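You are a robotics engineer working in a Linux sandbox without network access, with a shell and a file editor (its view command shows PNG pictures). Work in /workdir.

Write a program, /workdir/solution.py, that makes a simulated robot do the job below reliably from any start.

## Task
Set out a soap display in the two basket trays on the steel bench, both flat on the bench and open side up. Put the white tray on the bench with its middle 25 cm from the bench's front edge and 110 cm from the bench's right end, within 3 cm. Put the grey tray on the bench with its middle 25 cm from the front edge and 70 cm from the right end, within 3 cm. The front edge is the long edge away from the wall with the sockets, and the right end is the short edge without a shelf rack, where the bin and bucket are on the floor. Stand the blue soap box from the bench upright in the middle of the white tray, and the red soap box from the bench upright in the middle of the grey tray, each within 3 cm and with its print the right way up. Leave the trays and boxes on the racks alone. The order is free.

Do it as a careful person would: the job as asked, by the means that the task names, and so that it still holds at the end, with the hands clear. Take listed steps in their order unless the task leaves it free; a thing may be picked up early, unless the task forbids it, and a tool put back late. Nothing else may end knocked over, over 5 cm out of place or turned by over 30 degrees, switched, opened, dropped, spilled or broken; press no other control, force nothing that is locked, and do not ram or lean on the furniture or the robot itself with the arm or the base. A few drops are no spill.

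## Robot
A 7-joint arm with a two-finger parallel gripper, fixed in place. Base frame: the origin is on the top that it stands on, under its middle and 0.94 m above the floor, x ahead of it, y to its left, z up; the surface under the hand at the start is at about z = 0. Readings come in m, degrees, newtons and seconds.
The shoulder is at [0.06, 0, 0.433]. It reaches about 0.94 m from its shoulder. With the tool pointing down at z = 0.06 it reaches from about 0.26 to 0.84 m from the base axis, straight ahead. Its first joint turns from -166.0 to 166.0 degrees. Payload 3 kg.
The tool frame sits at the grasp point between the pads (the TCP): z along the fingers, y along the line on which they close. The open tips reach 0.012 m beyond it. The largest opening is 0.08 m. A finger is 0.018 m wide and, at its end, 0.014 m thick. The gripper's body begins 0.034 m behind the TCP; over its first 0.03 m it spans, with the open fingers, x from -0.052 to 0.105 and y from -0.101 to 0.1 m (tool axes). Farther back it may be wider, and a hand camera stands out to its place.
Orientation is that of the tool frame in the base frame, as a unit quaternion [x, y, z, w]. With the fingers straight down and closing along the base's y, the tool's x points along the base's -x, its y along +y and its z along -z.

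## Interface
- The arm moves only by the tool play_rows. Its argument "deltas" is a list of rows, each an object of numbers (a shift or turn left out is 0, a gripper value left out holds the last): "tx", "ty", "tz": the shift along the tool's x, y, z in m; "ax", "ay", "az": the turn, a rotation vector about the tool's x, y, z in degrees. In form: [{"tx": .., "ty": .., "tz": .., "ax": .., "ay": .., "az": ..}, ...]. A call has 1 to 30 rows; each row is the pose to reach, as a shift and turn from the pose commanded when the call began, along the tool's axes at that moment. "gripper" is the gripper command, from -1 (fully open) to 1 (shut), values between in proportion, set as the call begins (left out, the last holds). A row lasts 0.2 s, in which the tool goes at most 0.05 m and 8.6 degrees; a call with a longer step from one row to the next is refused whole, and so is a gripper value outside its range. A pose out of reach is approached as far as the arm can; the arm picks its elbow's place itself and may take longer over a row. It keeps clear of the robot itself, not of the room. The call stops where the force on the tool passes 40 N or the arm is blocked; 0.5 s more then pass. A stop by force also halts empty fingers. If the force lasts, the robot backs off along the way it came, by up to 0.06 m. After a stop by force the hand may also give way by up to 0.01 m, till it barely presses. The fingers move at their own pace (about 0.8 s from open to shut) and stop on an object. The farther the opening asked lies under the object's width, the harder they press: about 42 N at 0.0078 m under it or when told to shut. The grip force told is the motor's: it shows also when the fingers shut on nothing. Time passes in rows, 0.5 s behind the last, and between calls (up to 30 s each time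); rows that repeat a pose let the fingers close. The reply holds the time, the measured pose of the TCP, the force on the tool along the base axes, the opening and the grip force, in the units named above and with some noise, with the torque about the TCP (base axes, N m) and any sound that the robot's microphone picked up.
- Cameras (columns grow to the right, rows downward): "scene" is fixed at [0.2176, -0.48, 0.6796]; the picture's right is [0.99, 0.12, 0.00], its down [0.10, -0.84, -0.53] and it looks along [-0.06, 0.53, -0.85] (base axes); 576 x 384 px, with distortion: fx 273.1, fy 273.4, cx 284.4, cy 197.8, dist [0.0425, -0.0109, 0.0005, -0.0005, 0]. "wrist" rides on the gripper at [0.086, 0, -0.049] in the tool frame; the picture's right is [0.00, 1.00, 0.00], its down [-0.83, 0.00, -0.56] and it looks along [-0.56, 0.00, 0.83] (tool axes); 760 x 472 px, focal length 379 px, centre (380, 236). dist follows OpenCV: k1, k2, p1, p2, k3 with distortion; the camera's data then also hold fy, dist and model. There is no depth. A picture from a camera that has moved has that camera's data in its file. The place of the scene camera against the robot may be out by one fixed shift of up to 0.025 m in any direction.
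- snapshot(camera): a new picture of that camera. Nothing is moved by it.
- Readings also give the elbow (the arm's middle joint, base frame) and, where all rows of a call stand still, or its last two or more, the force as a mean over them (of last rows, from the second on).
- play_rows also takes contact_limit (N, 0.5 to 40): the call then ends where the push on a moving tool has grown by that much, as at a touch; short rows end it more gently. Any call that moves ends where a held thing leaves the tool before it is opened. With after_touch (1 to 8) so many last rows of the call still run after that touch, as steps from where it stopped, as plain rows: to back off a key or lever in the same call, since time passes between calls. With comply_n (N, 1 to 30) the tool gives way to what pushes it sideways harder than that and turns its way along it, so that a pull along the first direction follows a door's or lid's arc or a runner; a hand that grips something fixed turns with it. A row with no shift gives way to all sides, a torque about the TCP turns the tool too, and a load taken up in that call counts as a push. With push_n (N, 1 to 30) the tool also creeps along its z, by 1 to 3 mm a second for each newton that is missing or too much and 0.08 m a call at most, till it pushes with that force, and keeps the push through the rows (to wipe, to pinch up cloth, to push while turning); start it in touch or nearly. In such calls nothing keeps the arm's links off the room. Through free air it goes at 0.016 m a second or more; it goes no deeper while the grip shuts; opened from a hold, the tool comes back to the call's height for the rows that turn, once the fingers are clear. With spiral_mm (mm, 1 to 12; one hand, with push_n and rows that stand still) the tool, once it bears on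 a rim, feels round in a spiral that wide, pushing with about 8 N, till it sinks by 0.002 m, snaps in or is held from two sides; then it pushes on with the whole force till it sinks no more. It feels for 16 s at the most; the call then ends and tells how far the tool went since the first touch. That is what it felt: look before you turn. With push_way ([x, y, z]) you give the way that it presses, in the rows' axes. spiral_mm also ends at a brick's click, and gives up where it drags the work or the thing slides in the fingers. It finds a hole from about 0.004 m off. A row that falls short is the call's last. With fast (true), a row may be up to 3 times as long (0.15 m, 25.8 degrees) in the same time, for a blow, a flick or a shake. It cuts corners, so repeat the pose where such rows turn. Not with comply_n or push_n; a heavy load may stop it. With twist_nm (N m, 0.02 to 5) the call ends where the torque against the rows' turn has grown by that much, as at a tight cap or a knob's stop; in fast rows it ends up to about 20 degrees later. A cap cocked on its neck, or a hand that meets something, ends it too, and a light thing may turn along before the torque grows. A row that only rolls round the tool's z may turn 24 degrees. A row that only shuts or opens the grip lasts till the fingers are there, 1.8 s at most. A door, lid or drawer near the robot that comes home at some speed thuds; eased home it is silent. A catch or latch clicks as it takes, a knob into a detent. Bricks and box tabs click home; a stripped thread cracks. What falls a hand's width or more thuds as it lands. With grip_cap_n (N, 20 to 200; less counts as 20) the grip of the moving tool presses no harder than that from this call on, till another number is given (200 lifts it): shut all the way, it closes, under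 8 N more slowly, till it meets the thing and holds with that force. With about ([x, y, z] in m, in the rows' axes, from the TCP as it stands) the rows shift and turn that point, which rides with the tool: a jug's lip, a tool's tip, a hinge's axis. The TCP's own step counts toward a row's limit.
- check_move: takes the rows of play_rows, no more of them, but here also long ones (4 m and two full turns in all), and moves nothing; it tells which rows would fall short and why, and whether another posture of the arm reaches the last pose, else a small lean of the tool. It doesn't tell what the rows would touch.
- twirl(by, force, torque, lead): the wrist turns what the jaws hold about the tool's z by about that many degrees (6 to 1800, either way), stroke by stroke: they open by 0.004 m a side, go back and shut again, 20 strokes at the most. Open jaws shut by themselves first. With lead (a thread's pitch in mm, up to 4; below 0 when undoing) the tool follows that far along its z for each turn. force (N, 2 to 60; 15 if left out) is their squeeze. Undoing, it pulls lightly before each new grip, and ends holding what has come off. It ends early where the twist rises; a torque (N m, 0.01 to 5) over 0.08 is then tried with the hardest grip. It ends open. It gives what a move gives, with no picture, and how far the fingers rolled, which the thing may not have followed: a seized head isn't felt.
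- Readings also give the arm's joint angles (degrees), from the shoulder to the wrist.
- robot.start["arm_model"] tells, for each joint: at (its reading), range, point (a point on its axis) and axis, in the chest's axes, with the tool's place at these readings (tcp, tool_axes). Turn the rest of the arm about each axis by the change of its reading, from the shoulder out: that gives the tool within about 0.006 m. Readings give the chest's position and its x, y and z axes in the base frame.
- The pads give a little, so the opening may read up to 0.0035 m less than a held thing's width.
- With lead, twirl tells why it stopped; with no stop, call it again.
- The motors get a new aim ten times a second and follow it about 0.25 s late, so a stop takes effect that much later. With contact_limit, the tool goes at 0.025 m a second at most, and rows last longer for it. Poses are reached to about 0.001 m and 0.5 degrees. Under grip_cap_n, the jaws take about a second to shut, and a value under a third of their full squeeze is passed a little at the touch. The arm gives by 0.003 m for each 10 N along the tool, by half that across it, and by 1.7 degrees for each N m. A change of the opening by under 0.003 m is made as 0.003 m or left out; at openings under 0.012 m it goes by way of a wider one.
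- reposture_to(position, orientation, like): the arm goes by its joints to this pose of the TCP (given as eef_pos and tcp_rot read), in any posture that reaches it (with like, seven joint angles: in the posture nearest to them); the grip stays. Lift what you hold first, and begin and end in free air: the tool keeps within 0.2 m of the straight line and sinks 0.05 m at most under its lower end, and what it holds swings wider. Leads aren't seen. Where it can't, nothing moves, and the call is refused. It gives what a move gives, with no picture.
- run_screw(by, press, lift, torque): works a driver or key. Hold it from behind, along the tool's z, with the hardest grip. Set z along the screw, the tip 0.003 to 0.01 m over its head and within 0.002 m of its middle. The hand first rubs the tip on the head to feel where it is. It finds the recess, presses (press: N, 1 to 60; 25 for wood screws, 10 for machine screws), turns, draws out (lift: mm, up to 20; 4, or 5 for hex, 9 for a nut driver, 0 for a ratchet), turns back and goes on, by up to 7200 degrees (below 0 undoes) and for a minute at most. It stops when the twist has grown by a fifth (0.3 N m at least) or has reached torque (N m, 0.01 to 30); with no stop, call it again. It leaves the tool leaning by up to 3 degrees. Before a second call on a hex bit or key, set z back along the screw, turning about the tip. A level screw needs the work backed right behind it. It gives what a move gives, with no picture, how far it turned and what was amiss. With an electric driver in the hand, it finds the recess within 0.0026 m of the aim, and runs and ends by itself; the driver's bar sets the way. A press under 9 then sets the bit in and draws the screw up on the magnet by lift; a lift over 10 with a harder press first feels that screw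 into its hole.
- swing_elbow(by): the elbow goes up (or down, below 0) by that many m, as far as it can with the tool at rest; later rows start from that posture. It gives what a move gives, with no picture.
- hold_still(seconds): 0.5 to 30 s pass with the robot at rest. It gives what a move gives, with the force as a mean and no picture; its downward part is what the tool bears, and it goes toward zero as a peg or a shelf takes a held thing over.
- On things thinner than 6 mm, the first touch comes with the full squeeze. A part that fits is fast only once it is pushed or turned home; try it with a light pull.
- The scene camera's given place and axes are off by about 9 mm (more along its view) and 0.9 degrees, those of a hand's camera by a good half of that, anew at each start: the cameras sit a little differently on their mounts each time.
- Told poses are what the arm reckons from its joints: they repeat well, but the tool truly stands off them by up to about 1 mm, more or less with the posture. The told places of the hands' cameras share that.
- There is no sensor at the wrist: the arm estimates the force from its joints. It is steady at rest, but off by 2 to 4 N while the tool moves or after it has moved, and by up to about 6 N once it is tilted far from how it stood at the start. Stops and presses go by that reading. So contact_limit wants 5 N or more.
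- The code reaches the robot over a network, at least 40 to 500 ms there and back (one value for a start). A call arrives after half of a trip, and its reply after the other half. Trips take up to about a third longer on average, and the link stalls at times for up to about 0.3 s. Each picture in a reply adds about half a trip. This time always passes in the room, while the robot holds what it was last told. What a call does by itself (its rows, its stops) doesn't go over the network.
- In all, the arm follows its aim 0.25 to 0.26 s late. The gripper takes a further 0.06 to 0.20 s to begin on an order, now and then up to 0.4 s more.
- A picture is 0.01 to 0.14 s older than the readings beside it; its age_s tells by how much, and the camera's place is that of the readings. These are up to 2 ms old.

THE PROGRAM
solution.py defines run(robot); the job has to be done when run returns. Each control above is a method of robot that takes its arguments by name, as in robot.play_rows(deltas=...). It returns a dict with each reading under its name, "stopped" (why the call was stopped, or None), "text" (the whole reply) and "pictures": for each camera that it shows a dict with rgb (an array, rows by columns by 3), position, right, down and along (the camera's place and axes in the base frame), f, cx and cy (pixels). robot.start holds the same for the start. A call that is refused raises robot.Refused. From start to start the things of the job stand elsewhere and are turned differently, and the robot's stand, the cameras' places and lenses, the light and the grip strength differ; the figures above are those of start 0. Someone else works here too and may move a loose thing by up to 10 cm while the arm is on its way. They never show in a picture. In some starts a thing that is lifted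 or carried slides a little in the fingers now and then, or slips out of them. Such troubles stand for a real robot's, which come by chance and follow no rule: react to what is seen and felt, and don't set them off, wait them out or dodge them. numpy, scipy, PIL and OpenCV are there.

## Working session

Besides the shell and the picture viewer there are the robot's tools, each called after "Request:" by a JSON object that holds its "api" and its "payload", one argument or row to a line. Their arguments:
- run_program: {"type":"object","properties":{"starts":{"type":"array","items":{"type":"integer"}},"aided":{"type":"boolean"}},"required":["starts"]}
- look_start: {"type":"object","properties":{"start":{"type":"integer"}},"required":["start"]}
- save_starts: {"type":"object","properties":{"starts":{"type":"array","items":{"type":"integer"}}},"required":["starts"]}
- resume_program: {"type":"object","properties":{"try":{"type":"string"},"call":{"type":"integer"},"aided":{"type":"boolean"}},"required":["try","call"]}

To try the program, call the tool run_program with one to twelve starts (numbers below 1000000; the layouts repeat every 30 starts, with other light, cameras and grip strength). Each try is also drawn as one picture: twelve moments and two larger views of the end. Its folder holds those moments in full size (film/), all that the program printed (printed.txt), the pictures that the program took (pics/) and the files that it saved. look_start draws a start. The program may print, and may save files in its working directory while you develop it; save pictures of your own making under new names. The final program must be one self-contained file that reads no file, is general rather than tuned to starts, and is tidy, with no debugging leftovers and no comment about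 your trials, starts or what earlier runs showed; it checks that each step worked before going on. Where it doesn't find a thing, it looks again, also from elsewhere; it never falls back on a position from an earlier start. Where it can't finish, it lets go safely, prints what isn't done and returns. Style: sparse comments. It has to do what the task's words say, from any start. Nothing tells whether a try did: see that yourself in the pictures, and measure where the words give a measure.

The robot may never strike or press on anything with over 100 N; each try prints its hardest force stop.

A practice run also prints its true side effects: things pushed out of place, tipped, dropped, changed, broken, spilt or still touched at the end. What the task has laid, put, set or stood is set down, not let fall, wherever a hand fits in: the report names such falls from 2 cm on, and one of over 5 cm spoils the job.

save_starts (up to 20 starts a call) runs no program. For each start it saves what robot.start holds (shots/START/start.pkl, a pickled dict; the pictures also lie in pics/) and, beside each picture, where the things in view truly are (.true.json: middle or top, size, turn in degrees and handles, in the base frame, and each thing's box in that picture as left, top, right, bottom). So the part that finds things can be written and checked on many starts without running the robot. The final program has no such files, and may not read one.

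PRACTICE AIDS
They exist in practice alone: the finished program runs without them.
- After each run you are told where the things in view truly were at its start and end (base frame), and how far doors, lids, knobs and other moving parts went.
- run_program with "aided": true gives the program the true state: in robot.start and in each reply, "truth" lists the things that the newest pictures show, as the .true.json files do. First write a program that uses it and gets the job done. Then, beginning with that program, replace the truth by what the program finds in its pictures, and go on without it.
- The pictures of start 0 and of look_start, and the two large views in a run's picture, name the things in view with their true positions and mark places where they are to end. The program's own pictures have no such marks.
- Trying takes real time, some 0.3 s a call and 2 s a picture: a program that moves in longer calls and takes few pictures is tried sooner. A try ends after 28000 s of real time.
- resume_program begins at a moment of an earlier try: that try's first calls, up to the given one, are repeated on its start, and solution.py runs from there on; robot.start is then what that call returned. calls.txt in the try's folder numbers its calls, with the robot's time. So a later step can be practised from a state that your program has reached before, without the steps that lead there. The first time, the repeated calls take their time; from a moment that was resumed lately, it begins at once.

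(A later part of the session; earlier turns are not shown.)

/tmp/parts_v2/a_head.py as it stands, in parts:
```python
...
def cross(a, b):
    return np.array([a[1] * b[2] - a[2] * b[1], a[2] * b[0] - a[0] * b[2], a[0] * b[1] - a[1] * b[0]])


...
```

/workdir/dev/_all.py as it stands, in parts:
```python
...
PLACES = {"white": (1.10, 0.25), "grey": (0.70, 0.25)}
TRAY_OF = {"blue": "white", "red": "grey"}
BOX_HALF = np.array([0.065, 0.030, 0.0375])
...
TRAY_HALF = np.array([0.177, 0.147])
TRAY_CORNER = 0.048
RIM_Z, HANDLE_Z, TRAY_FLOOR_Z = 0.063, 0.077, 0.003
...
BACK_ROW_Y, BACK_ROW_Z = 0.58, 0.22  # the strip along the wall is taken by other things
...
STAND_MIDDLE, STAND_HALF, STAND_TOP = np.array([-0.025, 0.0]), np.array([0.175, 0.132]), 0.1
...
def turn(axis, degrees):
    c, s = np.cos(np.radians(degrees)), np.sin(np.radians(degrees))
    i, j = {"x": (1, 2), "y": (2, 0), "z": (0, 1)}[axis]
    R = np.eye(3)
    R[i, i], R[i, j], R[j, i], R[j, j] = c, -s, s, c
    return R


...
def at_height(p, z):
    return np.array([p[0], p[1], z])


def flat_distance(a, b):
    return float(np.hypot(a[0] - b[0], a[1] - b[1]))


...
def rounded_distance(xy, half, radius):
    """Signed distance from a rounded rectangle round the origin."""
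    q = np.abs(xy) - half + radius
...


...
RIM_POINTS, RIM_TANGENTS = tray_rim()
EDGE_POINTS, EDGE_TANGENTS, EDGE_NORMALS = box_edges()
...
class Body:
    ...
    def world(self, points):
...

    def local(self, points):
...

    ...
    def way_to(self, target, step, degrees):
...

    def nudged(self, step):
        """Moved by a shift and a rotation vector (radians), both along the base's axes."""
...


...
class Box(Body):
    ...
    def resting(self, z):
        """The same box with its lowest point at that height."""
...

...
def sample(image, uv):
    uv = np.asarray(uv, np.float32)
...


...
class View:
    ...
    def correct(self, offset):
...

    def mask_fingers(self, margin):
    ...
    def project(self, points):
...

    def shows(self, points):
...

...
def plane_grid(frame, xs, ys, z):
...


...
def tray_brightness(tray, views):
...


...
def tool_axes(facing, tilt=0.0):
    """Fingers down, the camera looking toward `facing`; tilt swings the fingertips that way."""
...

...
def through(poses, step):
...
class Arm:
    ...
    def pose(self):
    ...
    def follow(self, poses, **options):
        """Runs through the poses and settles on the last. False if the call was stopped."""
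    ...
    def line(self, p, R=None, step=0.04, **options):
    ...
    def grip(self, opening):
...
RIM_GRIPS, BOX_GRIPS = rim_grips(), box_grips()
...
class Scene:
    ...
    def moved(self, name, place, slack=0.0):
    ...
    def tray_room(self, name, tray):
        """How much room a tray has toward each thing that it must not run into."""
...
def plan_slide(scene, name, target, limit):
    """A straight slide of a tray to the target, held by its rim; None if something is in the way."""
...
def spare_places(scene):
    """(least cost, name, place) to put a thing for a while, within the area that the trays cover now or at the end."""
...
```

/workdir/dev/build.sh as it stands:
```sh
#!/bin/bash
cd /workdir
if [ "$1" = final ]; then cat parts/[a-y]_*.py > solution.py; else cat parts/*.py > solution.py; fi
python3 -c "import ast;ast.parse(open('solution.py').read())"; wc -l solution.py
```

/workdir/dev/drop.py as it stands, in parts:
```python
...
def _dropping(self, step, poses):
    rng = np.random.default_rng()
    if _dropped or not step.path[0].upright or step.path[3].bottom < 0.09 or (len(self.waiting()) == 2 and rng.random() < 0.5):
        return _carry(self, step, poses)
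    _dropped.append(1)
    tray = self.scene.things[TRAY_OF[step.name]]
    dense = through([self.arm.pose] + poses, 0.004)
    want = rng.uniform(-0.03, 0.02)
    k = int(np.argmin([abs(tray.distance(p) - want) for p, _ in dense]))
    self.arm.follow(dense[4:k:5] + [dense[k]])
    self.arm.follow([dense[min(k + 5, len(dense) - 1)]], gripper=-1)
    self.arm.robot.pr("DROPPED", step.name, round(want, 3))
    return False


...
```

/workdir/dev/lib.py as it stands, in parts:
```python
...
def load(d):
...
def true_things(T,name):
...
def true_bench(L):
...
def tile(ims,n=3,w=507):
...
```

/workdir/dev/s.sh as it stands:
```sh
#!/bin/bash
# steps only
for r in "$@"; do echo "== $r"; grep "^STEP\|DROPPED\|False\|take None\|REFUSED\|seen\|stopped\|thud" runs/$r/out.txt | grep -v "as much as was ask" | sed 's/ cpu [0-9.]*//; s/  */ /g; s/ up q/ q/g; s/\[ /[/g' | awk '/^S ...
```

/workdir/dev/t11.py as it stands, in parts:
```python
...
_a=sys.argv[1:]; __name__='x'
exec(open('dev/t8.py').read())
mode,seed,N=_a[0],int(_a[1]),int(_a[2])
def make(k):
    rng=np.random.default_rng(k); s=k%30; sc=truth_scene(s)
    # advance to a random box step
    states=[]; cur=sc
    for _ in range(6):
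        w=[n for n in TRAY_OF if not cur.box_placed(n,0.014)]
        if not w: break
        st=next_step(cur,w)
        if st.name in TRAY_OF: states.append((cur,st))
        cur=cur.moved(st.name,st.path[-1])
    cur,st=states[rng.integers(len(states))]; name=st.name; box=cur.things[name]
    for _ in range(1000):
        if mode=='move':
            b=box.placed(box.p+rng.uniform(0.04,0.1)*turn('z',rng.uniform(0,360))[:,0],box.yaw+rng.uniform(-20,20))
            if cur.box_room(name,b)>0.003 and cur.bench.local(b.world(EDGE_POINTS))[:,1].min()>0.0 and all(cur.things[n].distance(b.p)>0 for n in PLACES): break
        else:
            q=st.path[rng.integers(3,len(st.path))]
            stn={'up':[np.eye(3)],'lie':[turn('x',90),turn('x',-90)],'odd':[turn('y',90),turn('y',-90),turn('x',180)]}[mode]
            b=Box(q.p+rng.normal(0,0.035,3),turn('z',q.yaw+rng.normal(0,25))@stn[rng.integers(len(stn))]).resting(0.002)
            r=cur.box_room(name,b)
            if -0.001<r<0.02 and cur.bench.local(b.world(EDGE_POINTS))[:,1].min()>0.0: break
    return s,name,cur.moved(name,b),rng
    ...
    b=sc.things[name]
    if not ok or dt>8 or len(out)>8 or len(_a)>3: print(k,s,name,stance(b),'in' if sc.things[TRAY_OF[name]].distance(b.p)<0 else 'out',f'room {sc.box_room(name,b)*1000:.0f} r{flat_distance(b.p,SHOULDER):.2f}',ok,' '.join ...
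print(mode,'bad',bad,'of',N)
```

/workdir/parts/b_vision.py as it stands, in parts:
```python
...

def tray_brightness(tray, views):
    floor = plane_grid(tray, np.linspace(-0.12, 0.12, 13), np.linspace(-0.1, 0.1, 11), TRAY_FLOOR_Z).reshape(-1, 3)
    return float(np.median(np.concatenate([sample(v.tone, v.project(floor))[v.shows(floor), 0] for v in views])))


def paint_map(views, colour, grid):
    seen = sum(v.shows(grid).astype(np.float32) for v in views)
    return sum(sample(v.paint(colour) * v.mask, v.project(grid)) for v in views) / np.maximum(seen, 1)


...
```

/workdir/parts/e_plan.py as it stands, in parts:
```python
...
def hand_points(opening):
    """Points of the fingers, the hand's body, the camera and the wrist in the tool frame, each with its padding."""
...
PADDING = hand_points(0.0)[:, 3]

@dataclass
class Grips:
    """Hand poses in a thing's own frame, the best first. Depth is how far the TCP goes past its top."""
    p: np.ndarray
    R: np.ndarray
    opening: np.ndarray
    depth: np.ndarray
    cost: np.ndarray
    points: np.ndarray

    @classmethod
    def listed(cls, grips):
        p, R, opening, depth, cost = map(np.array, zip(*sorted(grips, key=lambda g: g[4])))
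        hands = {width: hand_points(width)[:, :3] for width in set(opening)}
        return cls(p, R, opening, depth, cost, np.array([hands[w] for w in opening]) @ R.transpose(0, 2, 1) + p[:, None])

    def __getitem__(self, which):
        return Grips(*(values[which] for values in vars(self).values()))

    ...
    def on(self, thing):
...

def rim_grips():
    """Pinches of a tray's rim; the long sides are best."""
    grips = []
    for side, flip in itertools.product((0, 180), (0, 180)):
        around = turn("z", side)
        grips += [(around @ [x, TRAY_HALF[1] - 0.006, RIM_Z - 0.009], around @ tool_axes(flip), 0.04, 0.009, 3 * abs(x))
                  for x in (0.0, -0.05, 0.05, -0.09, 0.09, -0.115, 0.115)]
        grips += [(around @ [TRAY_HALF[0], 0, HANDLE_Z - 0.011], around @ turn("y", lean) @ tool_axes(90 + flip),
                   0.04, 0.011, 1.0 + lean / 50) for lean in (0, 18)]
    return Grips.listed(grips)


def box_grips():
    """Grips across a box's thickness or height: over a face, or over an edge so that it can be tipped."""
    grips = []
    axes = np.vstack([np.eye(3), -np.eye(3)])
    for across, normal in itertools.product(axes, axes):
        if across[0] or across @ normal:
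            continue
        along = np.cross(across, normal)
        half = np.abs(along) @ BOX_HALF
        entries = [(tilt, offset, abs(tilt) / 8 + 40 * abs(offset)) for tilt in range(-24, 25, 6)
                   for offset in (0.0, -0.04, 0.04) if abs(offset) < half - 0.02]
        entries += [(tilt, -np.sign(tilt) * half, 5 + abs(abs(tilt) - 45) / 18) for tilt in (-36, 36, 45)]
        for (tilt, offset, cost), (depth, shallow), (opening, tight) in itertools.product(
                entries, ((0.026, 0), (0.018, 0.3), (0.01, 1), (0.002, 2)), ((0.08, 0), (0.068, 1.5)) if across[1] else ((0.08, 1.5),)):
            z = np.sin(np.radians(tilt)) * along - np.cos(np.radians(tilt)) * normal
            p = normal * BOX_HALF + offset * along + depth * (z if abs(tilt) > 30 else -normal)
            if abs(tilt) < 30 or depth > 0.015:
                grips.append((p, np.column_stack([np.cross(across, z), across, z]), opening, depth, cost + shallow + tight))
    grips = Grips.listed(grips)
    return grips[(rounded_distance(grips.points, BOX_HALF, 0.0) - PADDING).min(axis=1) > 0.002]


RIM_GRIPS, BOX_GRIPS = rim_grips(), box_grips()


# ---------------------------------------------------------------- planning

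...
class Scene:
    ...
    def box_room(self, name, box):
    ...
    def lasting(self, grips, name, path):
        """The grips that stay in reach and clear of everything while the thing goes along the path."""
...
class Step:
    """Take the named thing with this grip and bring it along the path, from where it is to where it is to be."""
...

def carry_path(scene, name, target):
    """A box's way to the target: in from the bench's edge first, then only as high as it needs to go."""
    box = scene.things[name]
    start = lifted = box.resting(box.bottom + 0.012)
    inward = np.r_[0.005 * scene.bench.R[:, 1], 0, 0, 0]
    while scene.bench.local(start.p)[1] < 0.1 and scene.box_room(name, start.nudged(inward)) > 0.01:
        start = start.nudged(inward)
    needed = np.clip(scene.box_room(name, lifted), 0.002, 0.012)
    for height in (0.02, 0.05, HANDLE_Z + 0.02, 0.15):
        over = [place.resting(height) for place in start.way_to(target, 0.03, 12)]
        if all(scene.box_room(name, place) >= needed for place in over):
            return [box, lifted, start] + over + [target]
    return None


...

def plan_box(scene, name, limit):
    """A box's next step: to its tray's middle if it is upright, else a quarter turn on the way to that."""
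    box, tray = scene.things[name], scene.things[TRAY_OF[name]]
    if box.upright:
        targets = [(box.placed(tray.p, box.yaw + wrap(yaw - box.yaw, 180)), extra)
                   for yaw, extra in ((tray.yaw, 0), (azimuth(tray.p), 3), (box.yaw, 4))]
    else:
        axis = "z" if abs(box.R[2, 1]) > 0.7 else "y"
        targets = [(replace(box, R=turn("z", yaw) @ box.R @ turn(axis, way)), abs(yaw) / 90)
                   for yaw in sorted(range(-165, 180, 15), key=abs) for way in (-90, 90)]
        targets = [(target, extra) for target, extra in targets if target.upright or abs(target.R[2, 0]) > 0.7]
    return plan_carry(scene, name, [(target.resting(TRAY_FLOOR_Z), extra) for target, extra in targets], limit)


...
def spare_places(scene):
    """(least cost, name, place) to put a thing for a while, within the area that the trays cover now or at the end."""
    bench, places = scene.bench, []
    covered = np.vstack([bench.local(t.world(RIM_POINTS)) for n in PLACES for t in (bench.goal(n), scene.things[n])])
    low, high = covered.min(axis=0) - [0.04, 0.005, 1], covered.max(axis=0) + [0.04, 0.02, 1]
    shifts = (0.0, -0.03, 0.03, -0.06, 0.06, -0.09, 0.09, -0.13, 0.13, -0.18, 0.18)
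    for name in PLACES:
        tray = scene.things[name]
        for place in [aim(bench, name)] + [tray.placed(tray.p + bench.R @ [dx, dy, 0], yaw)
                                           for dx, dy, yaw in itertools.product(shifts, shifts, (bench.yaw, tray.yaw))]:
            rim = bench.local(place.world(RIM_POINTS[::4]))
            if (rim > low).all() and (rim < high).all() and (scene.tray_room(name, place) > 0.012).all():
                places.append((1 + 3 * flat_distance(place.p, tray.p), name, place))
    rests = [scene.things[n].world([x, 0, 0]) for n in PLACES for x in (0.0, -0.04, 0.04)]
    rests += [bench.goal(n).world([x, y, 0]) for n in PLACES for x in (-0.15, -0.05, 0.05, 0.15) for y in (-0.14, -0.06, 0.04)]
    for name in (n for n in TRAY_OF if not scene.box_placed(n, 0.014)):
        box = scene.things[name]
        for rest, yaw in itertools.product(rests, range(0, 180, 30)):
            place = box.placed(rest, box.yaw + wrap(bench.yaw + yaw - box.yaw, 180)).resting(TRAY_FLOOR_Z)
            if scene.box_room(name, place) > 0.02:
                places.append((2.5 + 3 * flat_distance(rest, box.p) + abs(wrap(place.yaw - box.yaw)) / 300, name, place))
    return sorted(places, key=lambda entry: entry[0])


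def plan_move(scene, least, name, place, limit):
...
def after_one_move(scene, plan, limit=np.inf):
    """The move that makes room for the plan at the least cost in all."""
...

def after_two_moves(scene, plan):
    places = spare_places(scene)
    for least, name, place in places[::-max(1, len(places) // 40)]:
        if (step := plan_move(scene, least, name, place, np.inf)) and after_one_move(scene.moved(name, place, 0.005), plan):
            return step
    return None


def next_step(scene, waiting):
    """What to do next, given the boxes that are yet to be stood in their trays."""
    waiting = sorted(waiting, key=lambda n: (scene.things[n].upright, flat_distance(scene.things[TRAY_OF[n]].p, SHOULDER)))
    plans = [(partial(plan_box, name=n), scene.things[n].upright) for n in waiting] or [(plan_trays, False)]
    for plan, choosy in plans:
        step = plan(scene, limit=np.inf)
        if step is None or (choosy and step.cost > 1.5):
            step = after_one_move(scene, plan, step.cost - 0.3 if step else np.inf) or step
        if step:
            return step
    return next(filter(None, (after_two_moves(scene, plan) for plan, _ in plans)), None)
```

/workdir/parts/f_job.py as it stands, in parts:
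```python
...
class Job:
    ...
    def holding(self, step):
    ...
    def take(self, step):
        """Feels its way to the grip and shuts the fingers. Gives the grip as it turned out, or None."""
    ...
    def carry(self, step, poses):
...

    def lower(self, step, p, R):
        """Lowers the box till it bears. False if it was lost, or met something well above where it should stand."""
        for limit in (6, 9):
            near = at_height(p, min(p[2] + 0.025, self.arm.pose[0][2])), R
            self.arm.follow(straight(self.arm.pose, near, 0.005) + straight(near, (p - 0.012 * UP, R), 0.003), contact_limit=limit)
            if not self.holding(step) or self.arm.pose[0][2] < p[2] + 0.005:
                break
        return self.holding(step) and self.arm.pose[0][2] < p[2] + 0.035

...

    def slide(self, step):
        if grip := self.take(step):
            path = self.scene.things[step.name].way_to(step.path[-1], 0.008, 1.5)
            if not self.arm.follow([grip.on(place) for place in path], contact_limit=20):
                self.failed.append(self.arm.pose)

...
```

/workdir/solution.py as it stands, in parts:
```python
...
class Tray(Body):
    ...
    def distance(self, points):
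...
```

```bash
cd /workdir && python3 - <<'E'
s=open('parts/e_plan.py').read()
a=s.index('@dataclass\nclass Grips'); b=s.index('    def __getitem__')
s=s[:a]+'''@dataclass
class Grips:
    """Hand poses in a thing's own frame, the best first. Depth is how far the TCP goes past its top."""
    p: np.ndarray
    R: np.ndarray
    opening: np.ndarray
    depth: np.ndarray
    cost: np.ndarray
    points: np.ndarray

    @classmethod
    def listed(cls, grips):
        """From rows of (p, R, opening, depth, cost, the opening that there must be room for)."""
        p, R, opening, depth, cost, room = map(np.array, zip(*sorted(grips, key=lambda g: g[4])))
        hands = {width: hand_points(width)[:, :3] for width in set(room)}
        return cls(p, R, opening, depth, cost, np.array([hands[w] for w in room]) @ R.transpose(0, 2, 1) + p[:, None])

'''+s[b:]
a=s.index('def rim_grips'); b=s.index('RIM_GRIPS, BOX_GRIPS =')
s=s[:a]+'''def rim_grips():
    """Pinches of a tray's rim; the long sides are best."""
    grips = []
    for side, flip in itertools.product((0, 180), (0, 180)):
        around = turn("z", side)
        grips += [(around @ [x, TRAY_HALF[1] - 0.006, RIM_Z - 0.009], around @ tool_axes(flip),
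                   0.04, 0.009, 3 * abs(x), 0.04) for x in (0.0, -0.05, 0.05, -0.09, 0.09, -0.115, 0.115)]
        grips += [(around @ [TRAY_HALF[0], 0, HANDLE_Z - 0.011], around @ turn("y", lean) @ tool_axes(90 + flip),
                   0.04, 0.011, 1.0 + lean / 50, 0.04) for lean in (0, 18)]
    return Grips.listed(grips)


def box_grips():
    """Grips across a box's thickness or height: over a face, or over an edge so that it can be tipped."""
    grips = []
    axes = np.vstack([np.eye(3), -np.eye(3)])
    for across, normal in itertools.product(axes[[1, 2, 4, 5]], axes):
        if across @ normal:
            continue
        along = np.cross(across, normal)
        half = np.abs(along) @ BOX_HALF
        ways_in = [(tilt, offset, abs(tilt) / 8 + 40 * abs(offset)) for tilt in range(-24, 25, 6)
                   for offset in (0.0, -0.04, 0.04) if abs(offset) < half - 0.02]
        ways_in += [(tilt, -np.sign(tilt) * half, 5 + abs(abs(tilt) - 45) / 18) for tilt in (-36, 36, 45)]
        narrow = 0.068 if across[1] else 0.08
        fits = [(opening, depth, shallow + 1.5 * (opening == narrow), opening) for opening in sorted({0.08, narrow})
                for depth, shallow in ((0.026, 0), (0.018, 0.3), (0.01, 1), (0.002, 2))]
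        fits.append((narrow, 0.002, 8, narrow - 0.014))  # last resort: a fingertip may brush the tray's wall
        for (tilt, offset, cost), (opening, depth, extra, room) in itertools.product(ways_in, fits):
            z = np.sin(np.radians(tilt)) * along - np.cos(np.radians(tilt)) * normal
            p = normal * BOX_HALF + offset * along + depth * (z if abs(tilt) > 30 else -normal)
            if abs(tilt) < 30 or depth > 0.015:
                grips.append((p, np.column_stack([np.cross(across, z), across, z]), opening, depth, cost + extra, room))
    grips = Grips.listed(grips)
    return grips[(rounded_distance(grips.points, BOX_HALF, 0.0) - PADDING)[:, PADDING > 0].min(axis=1) > 0.002]


'''+s[b:]
open('parts/e_plan.py','w').write(s)
s=open('dev/t11.py').read()
s=s.replace("if -0.001<r<0.02 and","if -0.002<r<0.004 and").replace("rng.normal(0,25)","rng.normal(0,rng.choice([3,25]))")
open('dev/t11.py','w').write(s)
E
cat > dev/t13.py <<'E'
exec(open('dev/lib.py').read())
for d in sys.argv[1:]:
    L,V=load(d); B=true_bench(L); out=[]; i=0
    while i<len(L)-1:
        if 'overviews' in L[i]['tag'] and L[i]['offset'] is not None:
            vs=V[i:i+2]
            for v in vs: v.correct(L[-1]['offset']); v.mask_fingers(8)
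            trays=sorted({tuple(t.p):t for k in (i,i+1) for t in true_things(L[k]['truth'],'basket tray')}.values(),key=lambda t:B.local(t.p)[0])
            if len(trays)==2: out.append(tray_brightness(trays[0],vs)-tray_brightness(trays[1],vs))
            i+=2
        else: i+=1
    print(d[5:],np.round([min(out),max(out)],2),end='; ')
E
export OMP_NUM_THREADS=1 OPENBLAS_NUM_THREADS=1
timeout 560 python3 dev/t11.py lie 100 70 > /tmp/l.txt 2>&1 & python3 dev/t13.py runs/01[0345]_start*; timeout 300 python3 dev/t11.py up 100 60 | cut -c1-170; wait; grep "False\|bad" /tmp/l.txt | cut -c1-200; awk '{print $NF}' /tmp/l.txt | sort -n | tail -4 | tr '\n' ' '; wc -l /tmp/l.txt
```

```text
010_start0 [0.15 0.33]; 010_start1 [0.39 0.68]; 010_start2 [0.23 0.43]; 010_start20 [0.19 0.89]; 010_start4 [0.28 0.41]; 010_start6 [0.25 0.36]; 013_start13 [0.21 0.38]; 013_start14 [0.24 0.48]; 013_start17 [0.41 0.64]; 014_start15 [0.2  0.44]; 014_start18 [0.19 0.38]; 014_start19 [0.28 0.46]; 014_start7 [0.45 0.66]; 015_start21 [0.2  0.35]; 015_start22 [0.21 0.38]; 015_start23 [0.22 0.4 ]; 015_start25 [0.2  0.33]; 015_start26 [0.21 0.43]; 015_start36 [0.29 0.55]; up bad 0 of 60
107 17 red L out room 1 r0.40 False Sw(6,-3)@(7,-13) bUUt6d26h10 58.6
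58.6 61.1 64.6 86.0 17 /tmp/l.txt
```

```bash
cd /workdir && cut -c1-230 /tmp/l.txt; cat > dev/t13.py <<'E'
exec(open('dev/lib.py').read())
def feats(tray,views):
    floor = plane_grid(tray, np.linspace(-0.12, 0.12, 13), np.linspace(-0.1, 0.1, 11), TRAY_FLOOR_Z).reshape(-1, 3)
    t=np.concatenate([sample(v.tone, v.project(floor))[v.shows(floor)] for v in views])
    rim=tray.world(RIM_POINTS*[0.99,0.988,1])
    r=np.concatenate([sample(v.tone, v.project(rim))[v.shows(rim)] for v in views])
    return np.r_[np.median(t,axis=0),np.median(r[:,0])]
for d in sys.argv[1:]:
    L,V=load(d); B=true_bench(L); out=[]; i=0
    while i<len(L)-1:
        if 'overviews' in L[i]['tag'] and L[i]['offset'] is not None:
            vs=V[i:i+2]
            for v in vs: v.correct(L[-1]['offset']); v.mask_fingers(8)
            trays=sorted({tuple(t.p):t for k in (i,i+1) for t in true_things(L[k]['truth'],'basket tray')}.values(),key=lambda t:B.local(t.p)[0])
            if len(trays)==2: out.append(feats(trays[0],vs)-feats(trays[1],vs))
            i+=2
        else: i+=1
    print(d[5:],np.min(out,0).round(2),np.max(out,0).round(2))
E
python3 dev/t13.py runs/01[03]_start* runs/015_start2[15]
```

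```text
101 11 blue L in room -1 r0.33 True bLLt0d2h2(-3,8) bLEt45d26h2(0,0) bEEt0d26h10(8,-23) bEUt45d18h2(0,0) bUUt0d26h10 Sg(-9,0)@(-7,-13) rUUt0d26h10 Sg(5,-13)@(-0,-14) Sw(9,-17)@(2,-14) 11.0
102 12 red L in room 3 r0.40 True rLLt0d26h2(2,6) rLEt45d26h2(0,0) rEEt0d26h10(-23,-24) rEUt45d26h2(0,0) rUUt0d26h10 Sw(9,-3)@(7,-13) bUUt0d26h10 Sw(-7,-6)@(9,-14) Sg(-7,-10)@(-2,-14) 7.6
106 16 red L out room 1 r0.61 True Sg(3,13)@(-2,-14) rLLt0d26h2(-4,-1) rLEt45d26h2(0,0) rEEt0d26h2(-0,0) rEUt45d26h2(0,0) Sg(-6,0)@(-0,-14) rUUt0d26h10 Sw(0,-16)@(2,-14) Sg(1,-18)@(0,-14) 10.7
107 17 red L out room 1 r0.40 False Sw(6,-3)@(7,-13) bUUt6d26h10 58.6
111 21 blue L in room 2 r0.33 True bLLt0d18h10(18,-22) bLEt45d26h2(0,0) bEEt0d26h2(0,-0) bEUt45d26h2(0,0) bUUt0d26h10 rUUt0d26h10 Sw(2,-15)@(2,-14) Sg(-8,-4)@(-7,-13) 8.2
113 23 blue L out room 1 r0.25 True Sg(-6,-6)@(-7,-13) rUUt0d26h10 Sw(3,3)@(2,-14) bLLt0d26h2(7,-8) bLEt45d26h2(0,0) bEUt45d26h2(0,0) bUUt0d26h10 Sg(3,-9)@(0,-14) Sw(2,-17)@(-0,-14) 86.0
116 26 blue L out room 0 r0.40 True Sg(-9,0)@(-7,-13) rUUt0d26h10 Sg(6,6)@(-5,-14) Sw(0,3)@(17,3) bLEt45d18h2(0,0) bEEt0d26h2(2,-2) bEUt45d26h2(0,0) bUUt0d26h10 Sw(7,-17)@(3,-14) Sg(-4,-17)@(-5,-14) 33.4
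118 28 blue L in room 3 r0.40 True bLLt0d18h2(-2,8) bLEt36d26h2(0,0) bEEt0d26h2(-1,-4) bEUt45d26h2(0,0) bUUt0d26h2 Sg(-6,0)@(-2,-14) rUUt0d26h10 Sw(-2,-7)@(2,-14) Sg(-2,-6)@(-0,-14) 5.3
119 29 blue L in room 2 r0.40 True Sw(0,-3)@(7,-13) bLEt36d26h2(0,0) bEEt0d26h10(4,-23) bEUt45d26h2(0,0) bUUt0d26h10 rUUt6d26h10 Sw(0,-15)@(0,-14) Sg(-5,-10)@(-2,-14) 8.9
120 0 blue L out room 2 r0.36 True bLLt0d2h2(6,-10) bLEt45d26h2(0,0) bEEt0d26h2(0,-0) bEUt45d26h2(0,0) bUUt0d26h10 Sg(-9,0)@(-7,-13) rUUt0d26h10 Sg(2,-5)@(-8,-13) Sw(6,-15)@(2,-14) 8.3
121 1 red L out room 0 r0.38 True Sw(6,0)@(7,-13) bUUt0d26h10 Sg(3,3)@(-17,3) rLLt0d26h10(-0,-1) rLEt45d26h2(0,0) rEUt45d26h2(0,0) rUUt0d26h10 Sw(-5,-10)@(9,-14) Sg(-9,-17)@(-0,-14) 61.1
123 3 blue L out room -2 r0.36 True Sg(-6,0)@(-2,-14) rUUt0d26h10 Sw(3,3)@(14,-12) bLLt0d18h2(11,-12) bLEt45d26h2(0,0) bEUt45d26h2(0,0) bUUt0d26h10 Sw(-0,-19)@(0,-14) Sg(-2,-15)@(0,-14) 64.6
131 11 blue L in room 3 r0.40 True bLLt0d10h10(9,-24) bLEt45d26h2(0,0) bEEt0d26h2(0,-0) bEUt45d26h2(0,0) bUUt0d26h10 Sg(-9,0)@(-7,-13) rUUt0d26h10 Sg(5,-13)@(0,-14) Sw(9,-17)@(2,-14) 11.6
136 16 red L out room 1 r0.68 True Sg(3,13)@(-17,3) rLLt0d26h2(-1,-0) rLEt45d26h2(0,0) rEEt0d26h2(0,0) rEUt45d26h2(0,0) Sg(-3,-3)@(-5,-14) rUUt0d26h10 Sw(0,-16)@(2,-14) Sg(-2,-14)@(-0,-14) 11.2
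137 17 red L in room 3 r0.37 True rLLt0d2h10(-12,-21) rLEt45d26h2(0,0) rEEt0d26h2(-0,-0) rEUt45d26h2(0,0) rUUt0d26h10 Sw(6,-3)@(7,-13) bUUt6d26h10 Sw(-7,-14)@(11,-12) Sg(-6,-15)@(-2,-14) 8.2
142 22 blue L in room -2 r0.28 True bLLt6d26h2(4,7) bLEt36d26h2(0,0) bEUt45d26h2(0,0) bUUt0d26h2 Sg(-6,0)@(-2,-14) rUUt0d26h10 Sg(4,-13)@(0,-14) Sw(6,-11)@(2,-14) 8.4
144 24 red L in room 2 r0.52 True rLLt0d26h2(13,3) rLEt45d26h2(0,0) Sg(-3,-9)@(-2,-14) rEUt45d26h2(0,0) rUUt0d26h2 bUUt6d26h10 Sw(-6,-12)@(11,-12) Sg(-5,-5)@(-3,-14) 8.4
010_start0 [ 0.15  0.03 -0.18  0.17] [ 0.33  0.07 -0.11  0.38]
010_start1 [ 0.39  0.03 -0.17  0.44] [ 0.68  0.07 -0.14  0.49]
010_start2 [ 0.23  0.02 -0.18  0.28] [ 0.43  0.07 -0.13  0.38]
010_start20 [ 0.19 -0.04 -0.18   nan] [0.89 0.06 0.03  nan]
010_start4 [ 0.28  0.02 -0.17  0.31] [ 0.41  0.06 -0.13  0.4 ]
010_start6 [ 0.25  0.06 -0.14  0.32] [ 0.36  0.07 -0.14  0.37]
013_start13 [ 0.21  0.03 -0.16  0.36] [ 0.38  0.06 -0.14  0.42]
013_start14 [ 0.24  0.02 -0.19  0.28] [ 0.48  0.06 -0.14  0.44]
013_start17 [ 0.41  0.05 -0.19  0.32] [ 0.64  0.08 -0.16  0.44]
015_start21 [ 0.2   0.03 -0.19  0.31] [ 0.35  0.09 -0.13  0.44]
015_start25 [ 0.2   0.02 -0.17  0.32] [ 0.33  0.06 -0.14  0.47]
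numpy/_core/fromnumeric.py:3860: RuntimeWarning: Mean of empty slice.
  return _methods._mean(a, axis=axis, dtype=dtype,
numpy/_core/_methods.py:144: RuntimeWarning: invalid value encountered in divide
  ret = ret.dtype.type(ret / rcount)
```

```bash
cd /workdir && python3 - <<'E'
s=open('parts/b_vision.py').read()
a=s.index('def tray_brightness'); b=s.index('def paint_map')
s=s[:a]+'''def whiteness(tray, views):
    """High for the white tray; the grey one is darker and bluer."""
    floor = plane_grid(tray, np.linspace(-0.12, 0.12, 13), np.linspace(-0.1, 0.1, 11), TRAY_FLOOR_Z).reshape(-1, 3)
    return float(np.median(np.concatenate([sample(v.tone, v.project(floor))[v.shows(floor)] for v in views]) @ [1, 0, -1]))


'''+s[b:]
open('parts/b_vision.py','w').write(s)
E
sed -i 's/tray_brightness/whiteness/' parts/f_job.py; dev/build.sh; grep -B1 DROPPED runs/015_start22/out.txt | cut -c1-60
```

```text
1401 solution.py
  #42 73.1 2 {'gripper': -1} [0.3876, 0.1113, 0.1458] [1.3, 
DROPPED blue -0.007
```

Request:
{"api": "resume_program", "payload": {
  "try": "015_start22",
  "call": 42,
  "aided": true
}}

```text
start 22: the program ran to its end; ended at 448 s after 174 calls; force stops 0; side effects: soap was dropped, not set down; soap box was let fall 8 cm into its place; picture: runs/016_start22/film.png
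truly, at the start (base frame, m): basket tray middle [0.367, 0.231, 0.038], turned 10.0 degrees; stocking bench top top [0.677, 0.323, 0.0], turned 0.0 degrees; basket tray middle [0.848, 0.247, 0.038], turned -10.0 degrees; soap box middle [0.41, -0.012, 0.038], turned 0.0 degrees; tray top [0.367, 0.231, 0.003], turned 10.0 degrees; soap box middle [0.731, -0.098, 0.038], turned 0.0 degrees; grey tray top [0.848, 0.247, 0.003], turned -10.0 degrees
truly, at the end (base frame, m): basket tray middle [0.367, 0.231, 0.038], turned 10.0 degrees; stocking bench top top [0.677, 0.323, 0.0], turned 0.0 degrees; basket tray middle [0.79, 0.257, 0.038], turned -2.0 degrees; soap box middle [0.366, 0.23, 0.041], turned -170.0 degrees; tray top [0.367, 0.231, 0.003], turned 10.0 degrees; soap box middle [0.75, 0.075, 0.038], turned -2.0 degrees; grey tray top [0.79, 0.257, 0.003], turned -2.0 degrees
truly, parts that move: top drawer unit drawer slides from 0 (shut) to 465 (open) mm: 0 at the start, 0 to 0 on the way, 0 at the end; second drawer unit drawer slides from 0 (shut) to 465 (open) mm: 0 at the start, 0 to 0 on the way, 0 at the end
Stopped: no safe move is left
Not done: the white tray is not in its place; the grey tray is not in its place; the red box has not been stood in the middle of the grey tray
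```

```bash
cd /workdir && dev/s.sh 016_start22 | cut -c1-260; grep scene runs/016_start22/out.txt | tail -1; grep "left the too" runs/016_start22/out.txt | cut -c1-250; grep bench runs/016_start22/out.txt
```

```text
== 016_start22
blue cost 11.3 grip [0.383 0.147 0.059] tilt 0 d0.002 o0.08 to [0.569 -0.018 0.033] 30.2 up[0.5 -0.9 0. ] h0.10 | q0.94
blue cost 7.0 grip [0.608 0.005 0.043] tilt 45 d0.026 o0.08 to [0.568 -0.018 0.068] -104.4 up[1. -0.2 0. ] h0.02 | q0.95
blue cost 2.8 grip [0.568 -0.016 0.106] tilt 0 d0.026 o0.08 to [0.569 -0.018 0.068] -179.8 up[-0. 1. 0.] h0.02 | q0.75
blue cost 5.2 grip [0.569 -0. 0.113] tilt 45 d0.026 o0.08 to [0.569 -0.019 0.041] 75.1 h0.02 | q0.98
blue cost 0.0 grip [0.569 -0.018 0.05 ] tilt 0 d0.026 o0.08 to [0.365 0.23 0.04 ] 10.0 h0.10 | q0.65
grey cost 1.2 grip [0.821 0.108 0.054] tilt 0 d0.009 o0.04 to [0.785 0.247 0. ] -179.8 q1.00 | q1.00
red cost 0.0 grip [0.729 -0.096 0.05 ] tilt 0 d0.026 o0.08 to [0.787 0.247 0.04 ] -0.8 h0.10 | q0.66 |  #165 434.7 30 [0.7543, 0.0892, 0.1446] [0.1, 0.9, 1.9] 0.0 j3 0 stopped in row 19: the held thing left the to | carry False
   scene white [0.365 0.23  0.   ] 10.1 up q1.00; grey [0.787 0.257 0.   ] 178.2 up q0.95; blue [0.365 0.23  0.039] 9.9 up q0.91; red [0.748 0.077 0.039] -2.0 up q0.89
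  #165 434.7 30  [0.7543, 0.0892, 0.1446] [0.1, 0.9, 1.9] 0.0 j3 0  stopped in row 19: the held thing left the tool; the commanded pose is [('bask', (0.79, 0.257, 0.038), -2.0, 0), ('soap', (0.75, 0.075, 0.038), -2.0, 0)]
   bench [ 1.519 -0.125  0.   ] 0.2 up q0.87 [array([0.4185, 0.1216, 0.    ]), array([0.8185, 0.123 , 0.    ])] [-0.0036 -0.0047  0.0005 -0.0028 -0.0016  0.0003]
```

View /workdir/runs/016_start22/film.png

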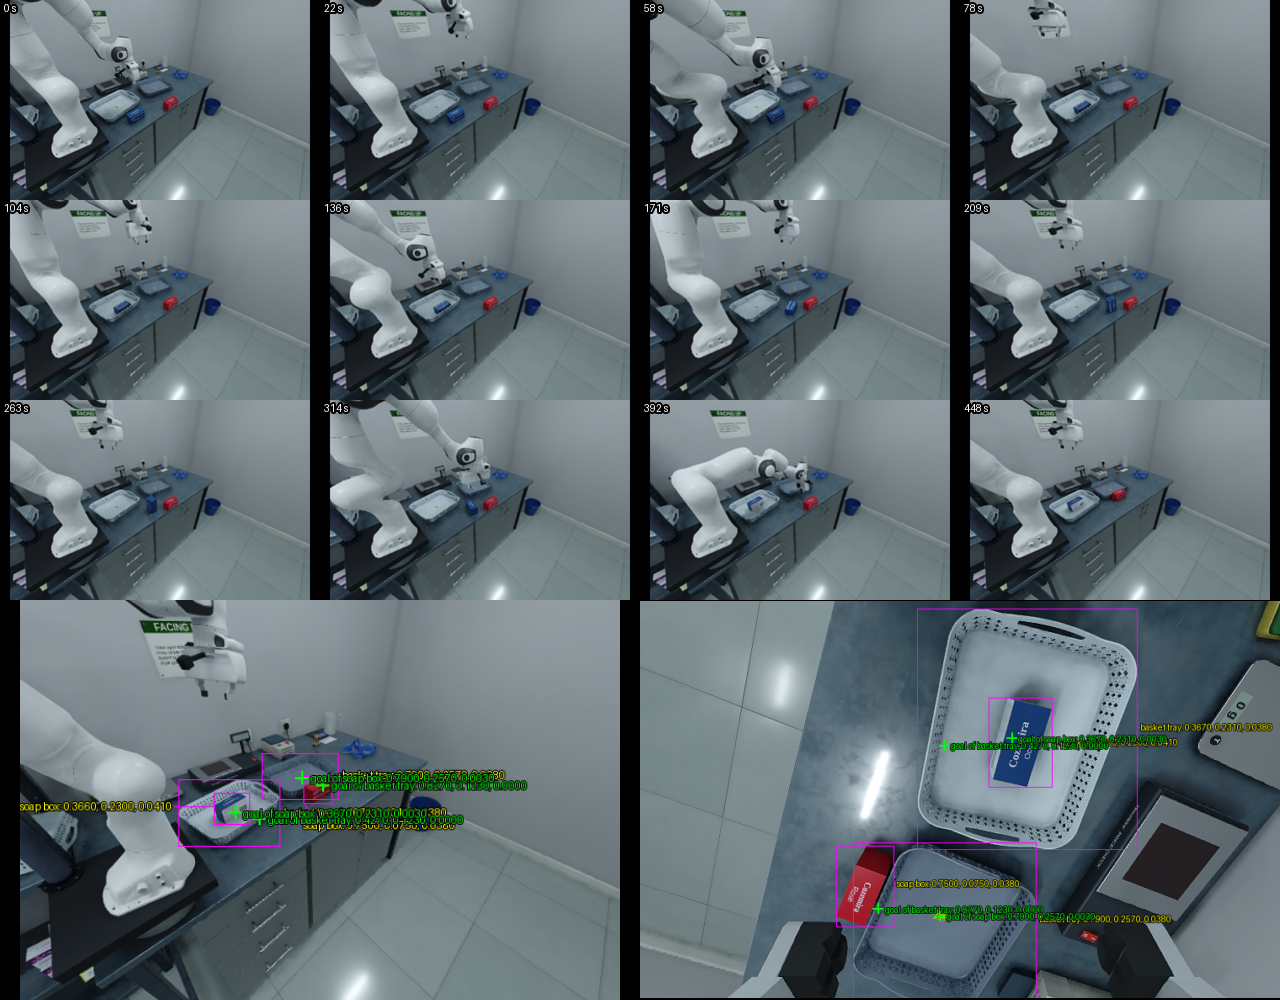

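```bash
cd /workdir && python3 - <<'E'
s=open('parts/e_plan.py').read()
a=s.index('def carry_path'); b=s.index('def plan_box')
s=s[:a]+'''def carry_paths(scene, name, target):
    """A box's ways to the target: low down but for a hop over what is in between, or level all the way."""
    box = scene.things[name]
    low = [place.resting(0.02) for place in box.way_to(target, 0.02, 10)]
    rooms = np.array([scene.box_room(name, place) for place in low])
    needed = np.clip(rooms[0], 0.002, 0.012)
    if rooms.min() >= needed:
        yield [box] + low + [target]
    tight = np.flatnonzero(rooms < 0.03)
    for height in (0.05, HANDLE_Z + 0.02, 0.15):
        high = [place.resting(height) for place in low]
        if all(scene.box_room(name, place) >= needed for place in high):
            if tight.size:
                up, down = max(tight[0] - 1, 0), min(tight[-1] + 1, len(low) - 1)
                yield [box] + low[:up + 1] + high[up:down + 1] + low[down:] + [target]
            yield [box, low[0]] + high + [low[-1], target]
            return


def plan_carry(scene, name, targets, limit):
    """The cheapest way, if any is under the limit, to set a box down at one of the (target, extra cost) pairs."""
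    box, best = scene.things[name], None
    at_box = scene.lasting(BOX_GRIPS[BOX_GRIPS.cost < limit], name, [box])
    for target, extra in targets if at_box else ():
        grips = scene.lasting(at_box[at_box.cost + extra < limit], name, [target])
        if grips and scene.bench.local(target.world(EDGE_POINTS))[:, 1].min() > 0.02 and scene.box_room(name, target) > 0.008:
            for path in carry_paths(scene, name, target):
                if lasting := scene.lasting(grips, name, path[1:-1]):
                    limit = lasting.cost[0] + extra
                    best = Step(name, lasting[0], path, limit)
                    break
    return best


'''+s[b:]
s=s.replace('''        fits.append((narrow, 0.002, 8, narrow - 0.014))  # last resort: a fingertip may brush the tray's wall
''','''        # Last resorts beside a tray's wall: the very tips only, or a tip that brushes the wall.
        fits += [(narrow, -0.004, 5.5, narrow), (narrow, 0.002, 8, narrow - 0.014)]
''')
s=s.replace('''                   0.04, 0.011, 1.0 + lean / 50, 0.04) for lean in (0, 18)]
''','''                   0.04, 0.011, 1.0 + lean / 50, 0.04) for lean in (0, 18)]
        corner = np.r_[TRAY_HALF - TRAY_CORNER + (TRAY_CORNER - 0.006) / np.sqrt(2), RIM_Z - 0.009]
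        grips += [(around @ (corner * [end, 1, 1]), around @ tool_axes(flip - 45 * end), 0.04, 0.009, 1.5, 0.04) for end in (-1, 1)]
''')
s=s.replace('''    low, high = covered.min(axis=0) - [0.04, 0.005, 1], covered.max(axis=0) + [0.04, 0.02, 1]
    shifts = (0.0, -0.03, 0.03, ''','''    low, high = covered.min(axis=0) - [0.04, 0.005, 1], [covered[:, 0].max() + 0.04, BACK_ROW_Y, 1]
    shifts = (0.0, -0.03, 0.02, 0.04, ''')
s=s.replace("to put a thing for a while, within the area that the trays cover now or at the end.","to put a thing for a while, on the stretch of bench that the trays take up anyway.")
open('parts/e_plan.py','w').write(s)

s=open('parts/f_job.py').read()
a=s.index('    def lower('); b=s.index('    def slide(')
s=s[:a]+'''    def lower(self, step, poses):
        """Takes the box down along the poses till it bears. False if it was lost, or rests on something high."""
        standing = poses[-1][0][2]
        self.arm.follow(through([self.arm.pose] + poses[:-1], 0.005), contact_limit=8)
        for limit in (6, 9):
            if self.holding(step) and self.arm.pose[0][2] > standing + 0.005:
                self.arm.line(at_height(self.arm.pose[0], standing - 0.012), step=0.003, contact_limit=limit)
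        return self.holding(step) and self.arm.pose[0][2] < standing + 0.035

    def move_box(self, step):
        start = step.path[0]
        shift = np.r_[self.scene.things[step.name].p - start.p, 0, 0, 0]
        path = [place.nudged(shift) if flat_distance(place.p, start.p) < 0.001 else place for place in step.path]
        descent = len(path) - np.argmax([round(place.bottom, 3) for place in path[::-1]])
        self.set_down.discard(step.name)
        if not (grip := self.take(step)):
            return
        poses = [grip.on(place) for place in path]
        if self.carry(step, poses[1:descent]) and self.lower(step, poses[descent:]):
            if start.upright:
                self.set_down.add(step.name)
        elif self.holding(step):
            self.failed.append(poses[-1])
            reached = 1 + np.argmin([np.linalg.norm(p - self.arm.pose[0]) for p, _ in poses[1:-1]])
            if not (self.carry(step, poses[reached:0:-1]) and self.lower(step, poses[:1])) and self.holding(step):
                self.put_down()

    def put_down(self):
        self.arm.line(at_height(self.arm.pose[0], 0.03), step=0.004, contact_limit=8)

'''+s[b:]
open('parts/f_job.py','w').write(s)
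for f in ('dev/t8.py','parts/z_debug.py','dev/drop.py'):
    s=open(f).read()
    for o in ('st','o','step'):
        s=s.replace(f'{o}.path[3].bottom',f'max(q.bottom for q in {o}.path)')
    open(f,'w').write(s)
s=open('dev/t11.py').read()
s=s.replace("q=st.path[rng.integers(3,len(st.path))]","q=box.way_to(st.path[-1],0.01,5); q=q[rng.integers(len(q))]").replace("dt>8 or len(out)>8","dt>25")
open('dev/t11.py','w').write(s)
E
export OMP_NUM_THREADS=1 OPENBLAS_NUM_THREADS=1
timeout 560 python3 dev/t11.py lie 100 70 > /tmp/l.txt 2>&1 & python3 dev/t8.py | awk '{print $1,$2,NF-3,$NF}' | tr '\n' ';'; echo; timeout 500 python3 dev/t11.py up 200 200 | cut -c1-200; wait; cut -c1-200 /tmp/l.txt
```

```text
2028  -2 2028;0 True 5 1.1;1 True 5 1.0;2 True 4 0.6;3 True 5 0.7;4 True 5 0.7;5 True 5 1.0;6 True 5 0.9;7 True 5 1.3;8 True 5 1.1;9 True 5 1.1;10 True 5 1.3;11 True 5 1.7;12 True 5 1.4;13 True 5 1.3;14 True 5 1.0;15 True 5 1.2;16 True 5 0.8;17 True 5 0.8;18 True 5 1.3;19 True 5 0.6;20 True 4 0.5;21 True 4 0.8;22 True 5 0.8;23 True 5 1.3;24 True 4 0.5;25 True 5 1.3;26 True 5 1.2;27 True 5 1.4;28 True 5 0.6;29 True 4 0.4;
up bad 0 of 200
102 12 red L out room -2 r0.37 True Sw(9,-3)@(7,-13) bUUt0d26h10 Sg(2,6)@(-11,-12) rLLt0d26h2(-1,-6) rLEt45d26h2(0,0) rEEt0d26h2(-0,-0) rEUt45d26h2(0,0) rUUt0d26h10 Sw(-7,-6)@(9,-14) Sg(-9,-16)@(-0,-1
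107 17 red L out room -1 r0.41 False Sw(6,-3)@(7,-13) bUUt6d26h10 46.3
111 21 blue L out room 1 r0.31 True rUUt0d26h10 Sw(9,2)@(11,-12) bLLt0d2h2(6,-10) bLEt45d26h5(0,0) bEUt45d26h2(0,0) bUUt0d26h10 Sw(-7,-17)@(-0,-14) Sg(-8,-4)@(-7,-13) 44.0
116 26 blue L out room 2 r0.34 False Sg(-9,0)@(-7,-13) rUUt0d26h10 72.8
122 2 red L out room -1 r0.66 True Sg(-6,6)@(-18,-10) rLLt0d26h2(0,-7) rLEt45d26h2(0,0) rEEt0d26h2(0,0) rEUt45d26h2(0,0) rUUt0d26h10 Sw(1,-18)@(2,-14) Sg(2,-17)@(0,-14) 34.1
123 3 blue L out room -0 r0.36 False Sg(-6,0)@(-2,-14) rUUt0d26h10 60.0
```

```bash
cd /workdir && cat > dev/t14.py <<'E'
import sys
ks=list(map(int,sys.argv[2:])); sys.argv=[sys.argv[0],sys.argv[1],'0','0']
exec(open('dev/t11.py').read())
ims=[]
for k in ks:
    s,name,sc,rng=make(k); B=sc.bench; im=np.full((400,600,3),255,np.uint8)
    px=lambda P:np.round(B.local(P)[:,:2]*[450,-450]+[720,350]).astype(int)
    for n,t in sc.things.items():
        for u in px(t.world(RIM_POINTS if n in PLACES else EDGE_POINTS)): cv2.circle(im,tuple(u.tolist()),1,dict(white=(150,150,150),grey=(0,0,0),red=(0,0,255),blue=(255,0,0))[n],-1)
    cv2.polylines(im,[px(np.c_[STAND_MIDDLE+STAND_HALF*[[1,1],[1,-1],[-1,-1],[-1,1]],np.zeros(4)]).astype(np.int32)],True,(0,150,0))
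    for y in (0,0.58): cv2.line(im,(0,int(350-450*y)),(600,int(350-450*y)),(0,200,200))
    P=spare_places(sc); tr=TRAY_OF[name]
    ok=[(l,n,p) for l,n,p in P if n==tr and plan_slide(sc,n,p,np.inf)]
    print(k,'places',sum(n==tr for _,n,_ in P),'slidable',len(ok),'grips',len(sc.lasting(RIM_GRIPS,tr,[sc.things[tr]])),'boxgrips',len(sc.lasting(BOX_GRIPS,name,[sc.things[name]])),[len(sc.moved(n,p).lasting(BOX_GRIPS,name,[sc.things[name]])) for l,n,p in ok][:30],sc.tray_room(tr,sc.things[tr]))
    ims.append(im)
tile(ims,3,500)
E
python3 dev/t14.py lie 107 116 123
```

```text
lie bad 0 of 0
107 places 0 slidable 0 grips 10 boxgrips 0 [] [ 0.072  0.176 -0.001  0.1  ]
116 places 9 slidable 9 grips 7 boxgrips 0 [100, 51, 137, 137, 28, 137, 137, 137, 137] [0.156 0.002 0.252 0.032]
123 places 0 slidable 0 grips 4 boxgrips 0 [] [ 0.113 -0.     0.223  0.047]
```

View /workdir/view/a.png

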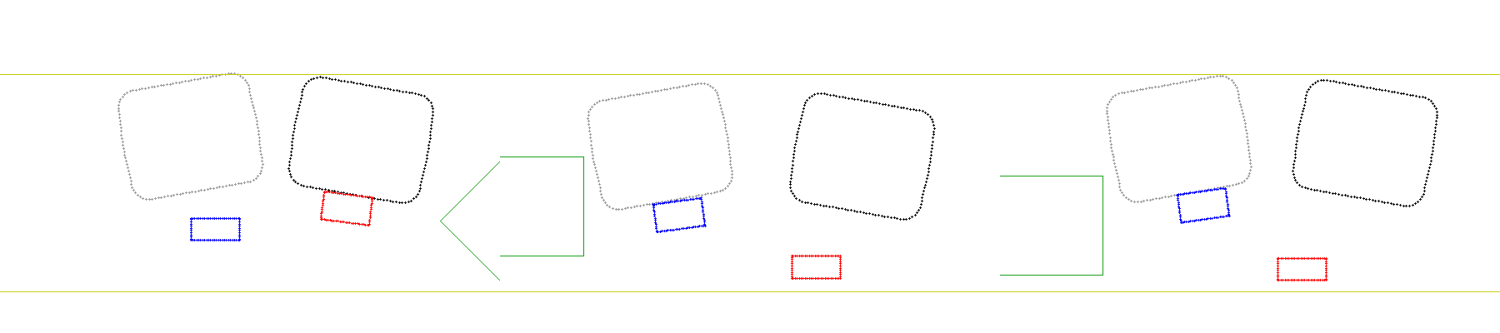

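```bash
cd /workdir && python3 - <<'E'
s=open('parts/e_plan.py').read()
a=s.index('def after_two_moves'); b=s.index('def next_step')
s=s[:a]+'''def after_two_moves(scene, plan):
    steps = [step for entry in spare_places(scene) if (step := plan_move(scene, *entry, np.inf))]
    for name in scene.things:
        own = [step for step in steps if step.name == name]
        for step in own[::1 + len(own) // 8]:
            if after_one_move(scene.moved(name, step.path[-1], 0.005), plan):
                return step
    return None


'''+s[b:]
open('parts/e_plan.py','w').write(s)
s=open('dev/drop.py').read()
s=s.replace("want = rng.uniform(-0.03, 0.02)","want = rng.uniform(-0.04, 0.045)")
s=s.replace("abs(tray.distance(p) - want) for","abs(tray.distance(p) - want) + (p[2] < 0.13) for")
open('dev/drop.py','w').write(s)
E
timeout 500 python3 dev/t11.py lie 116 1 v | cut -c1-200; dev/build.sh && cat dev/drop.py >> solution.py
```

```text
116 26 blue L out room 2 r0.34 True Sg(-9,0)@(-7,-13) rUUt0d26h10 Sw(0,2)@(14,-12) bLLt0d18h2(7,-9) bLEt45d26h2(0,0) bEEt0d26h2(0,0) bEUt45d26h2(0,0) bUUt0d26h10 Sw(7,-16)@(2,-14) Sg(2,-11)@(-5,-14) 3
lie bad 0 of 1
1413 solution.py
```

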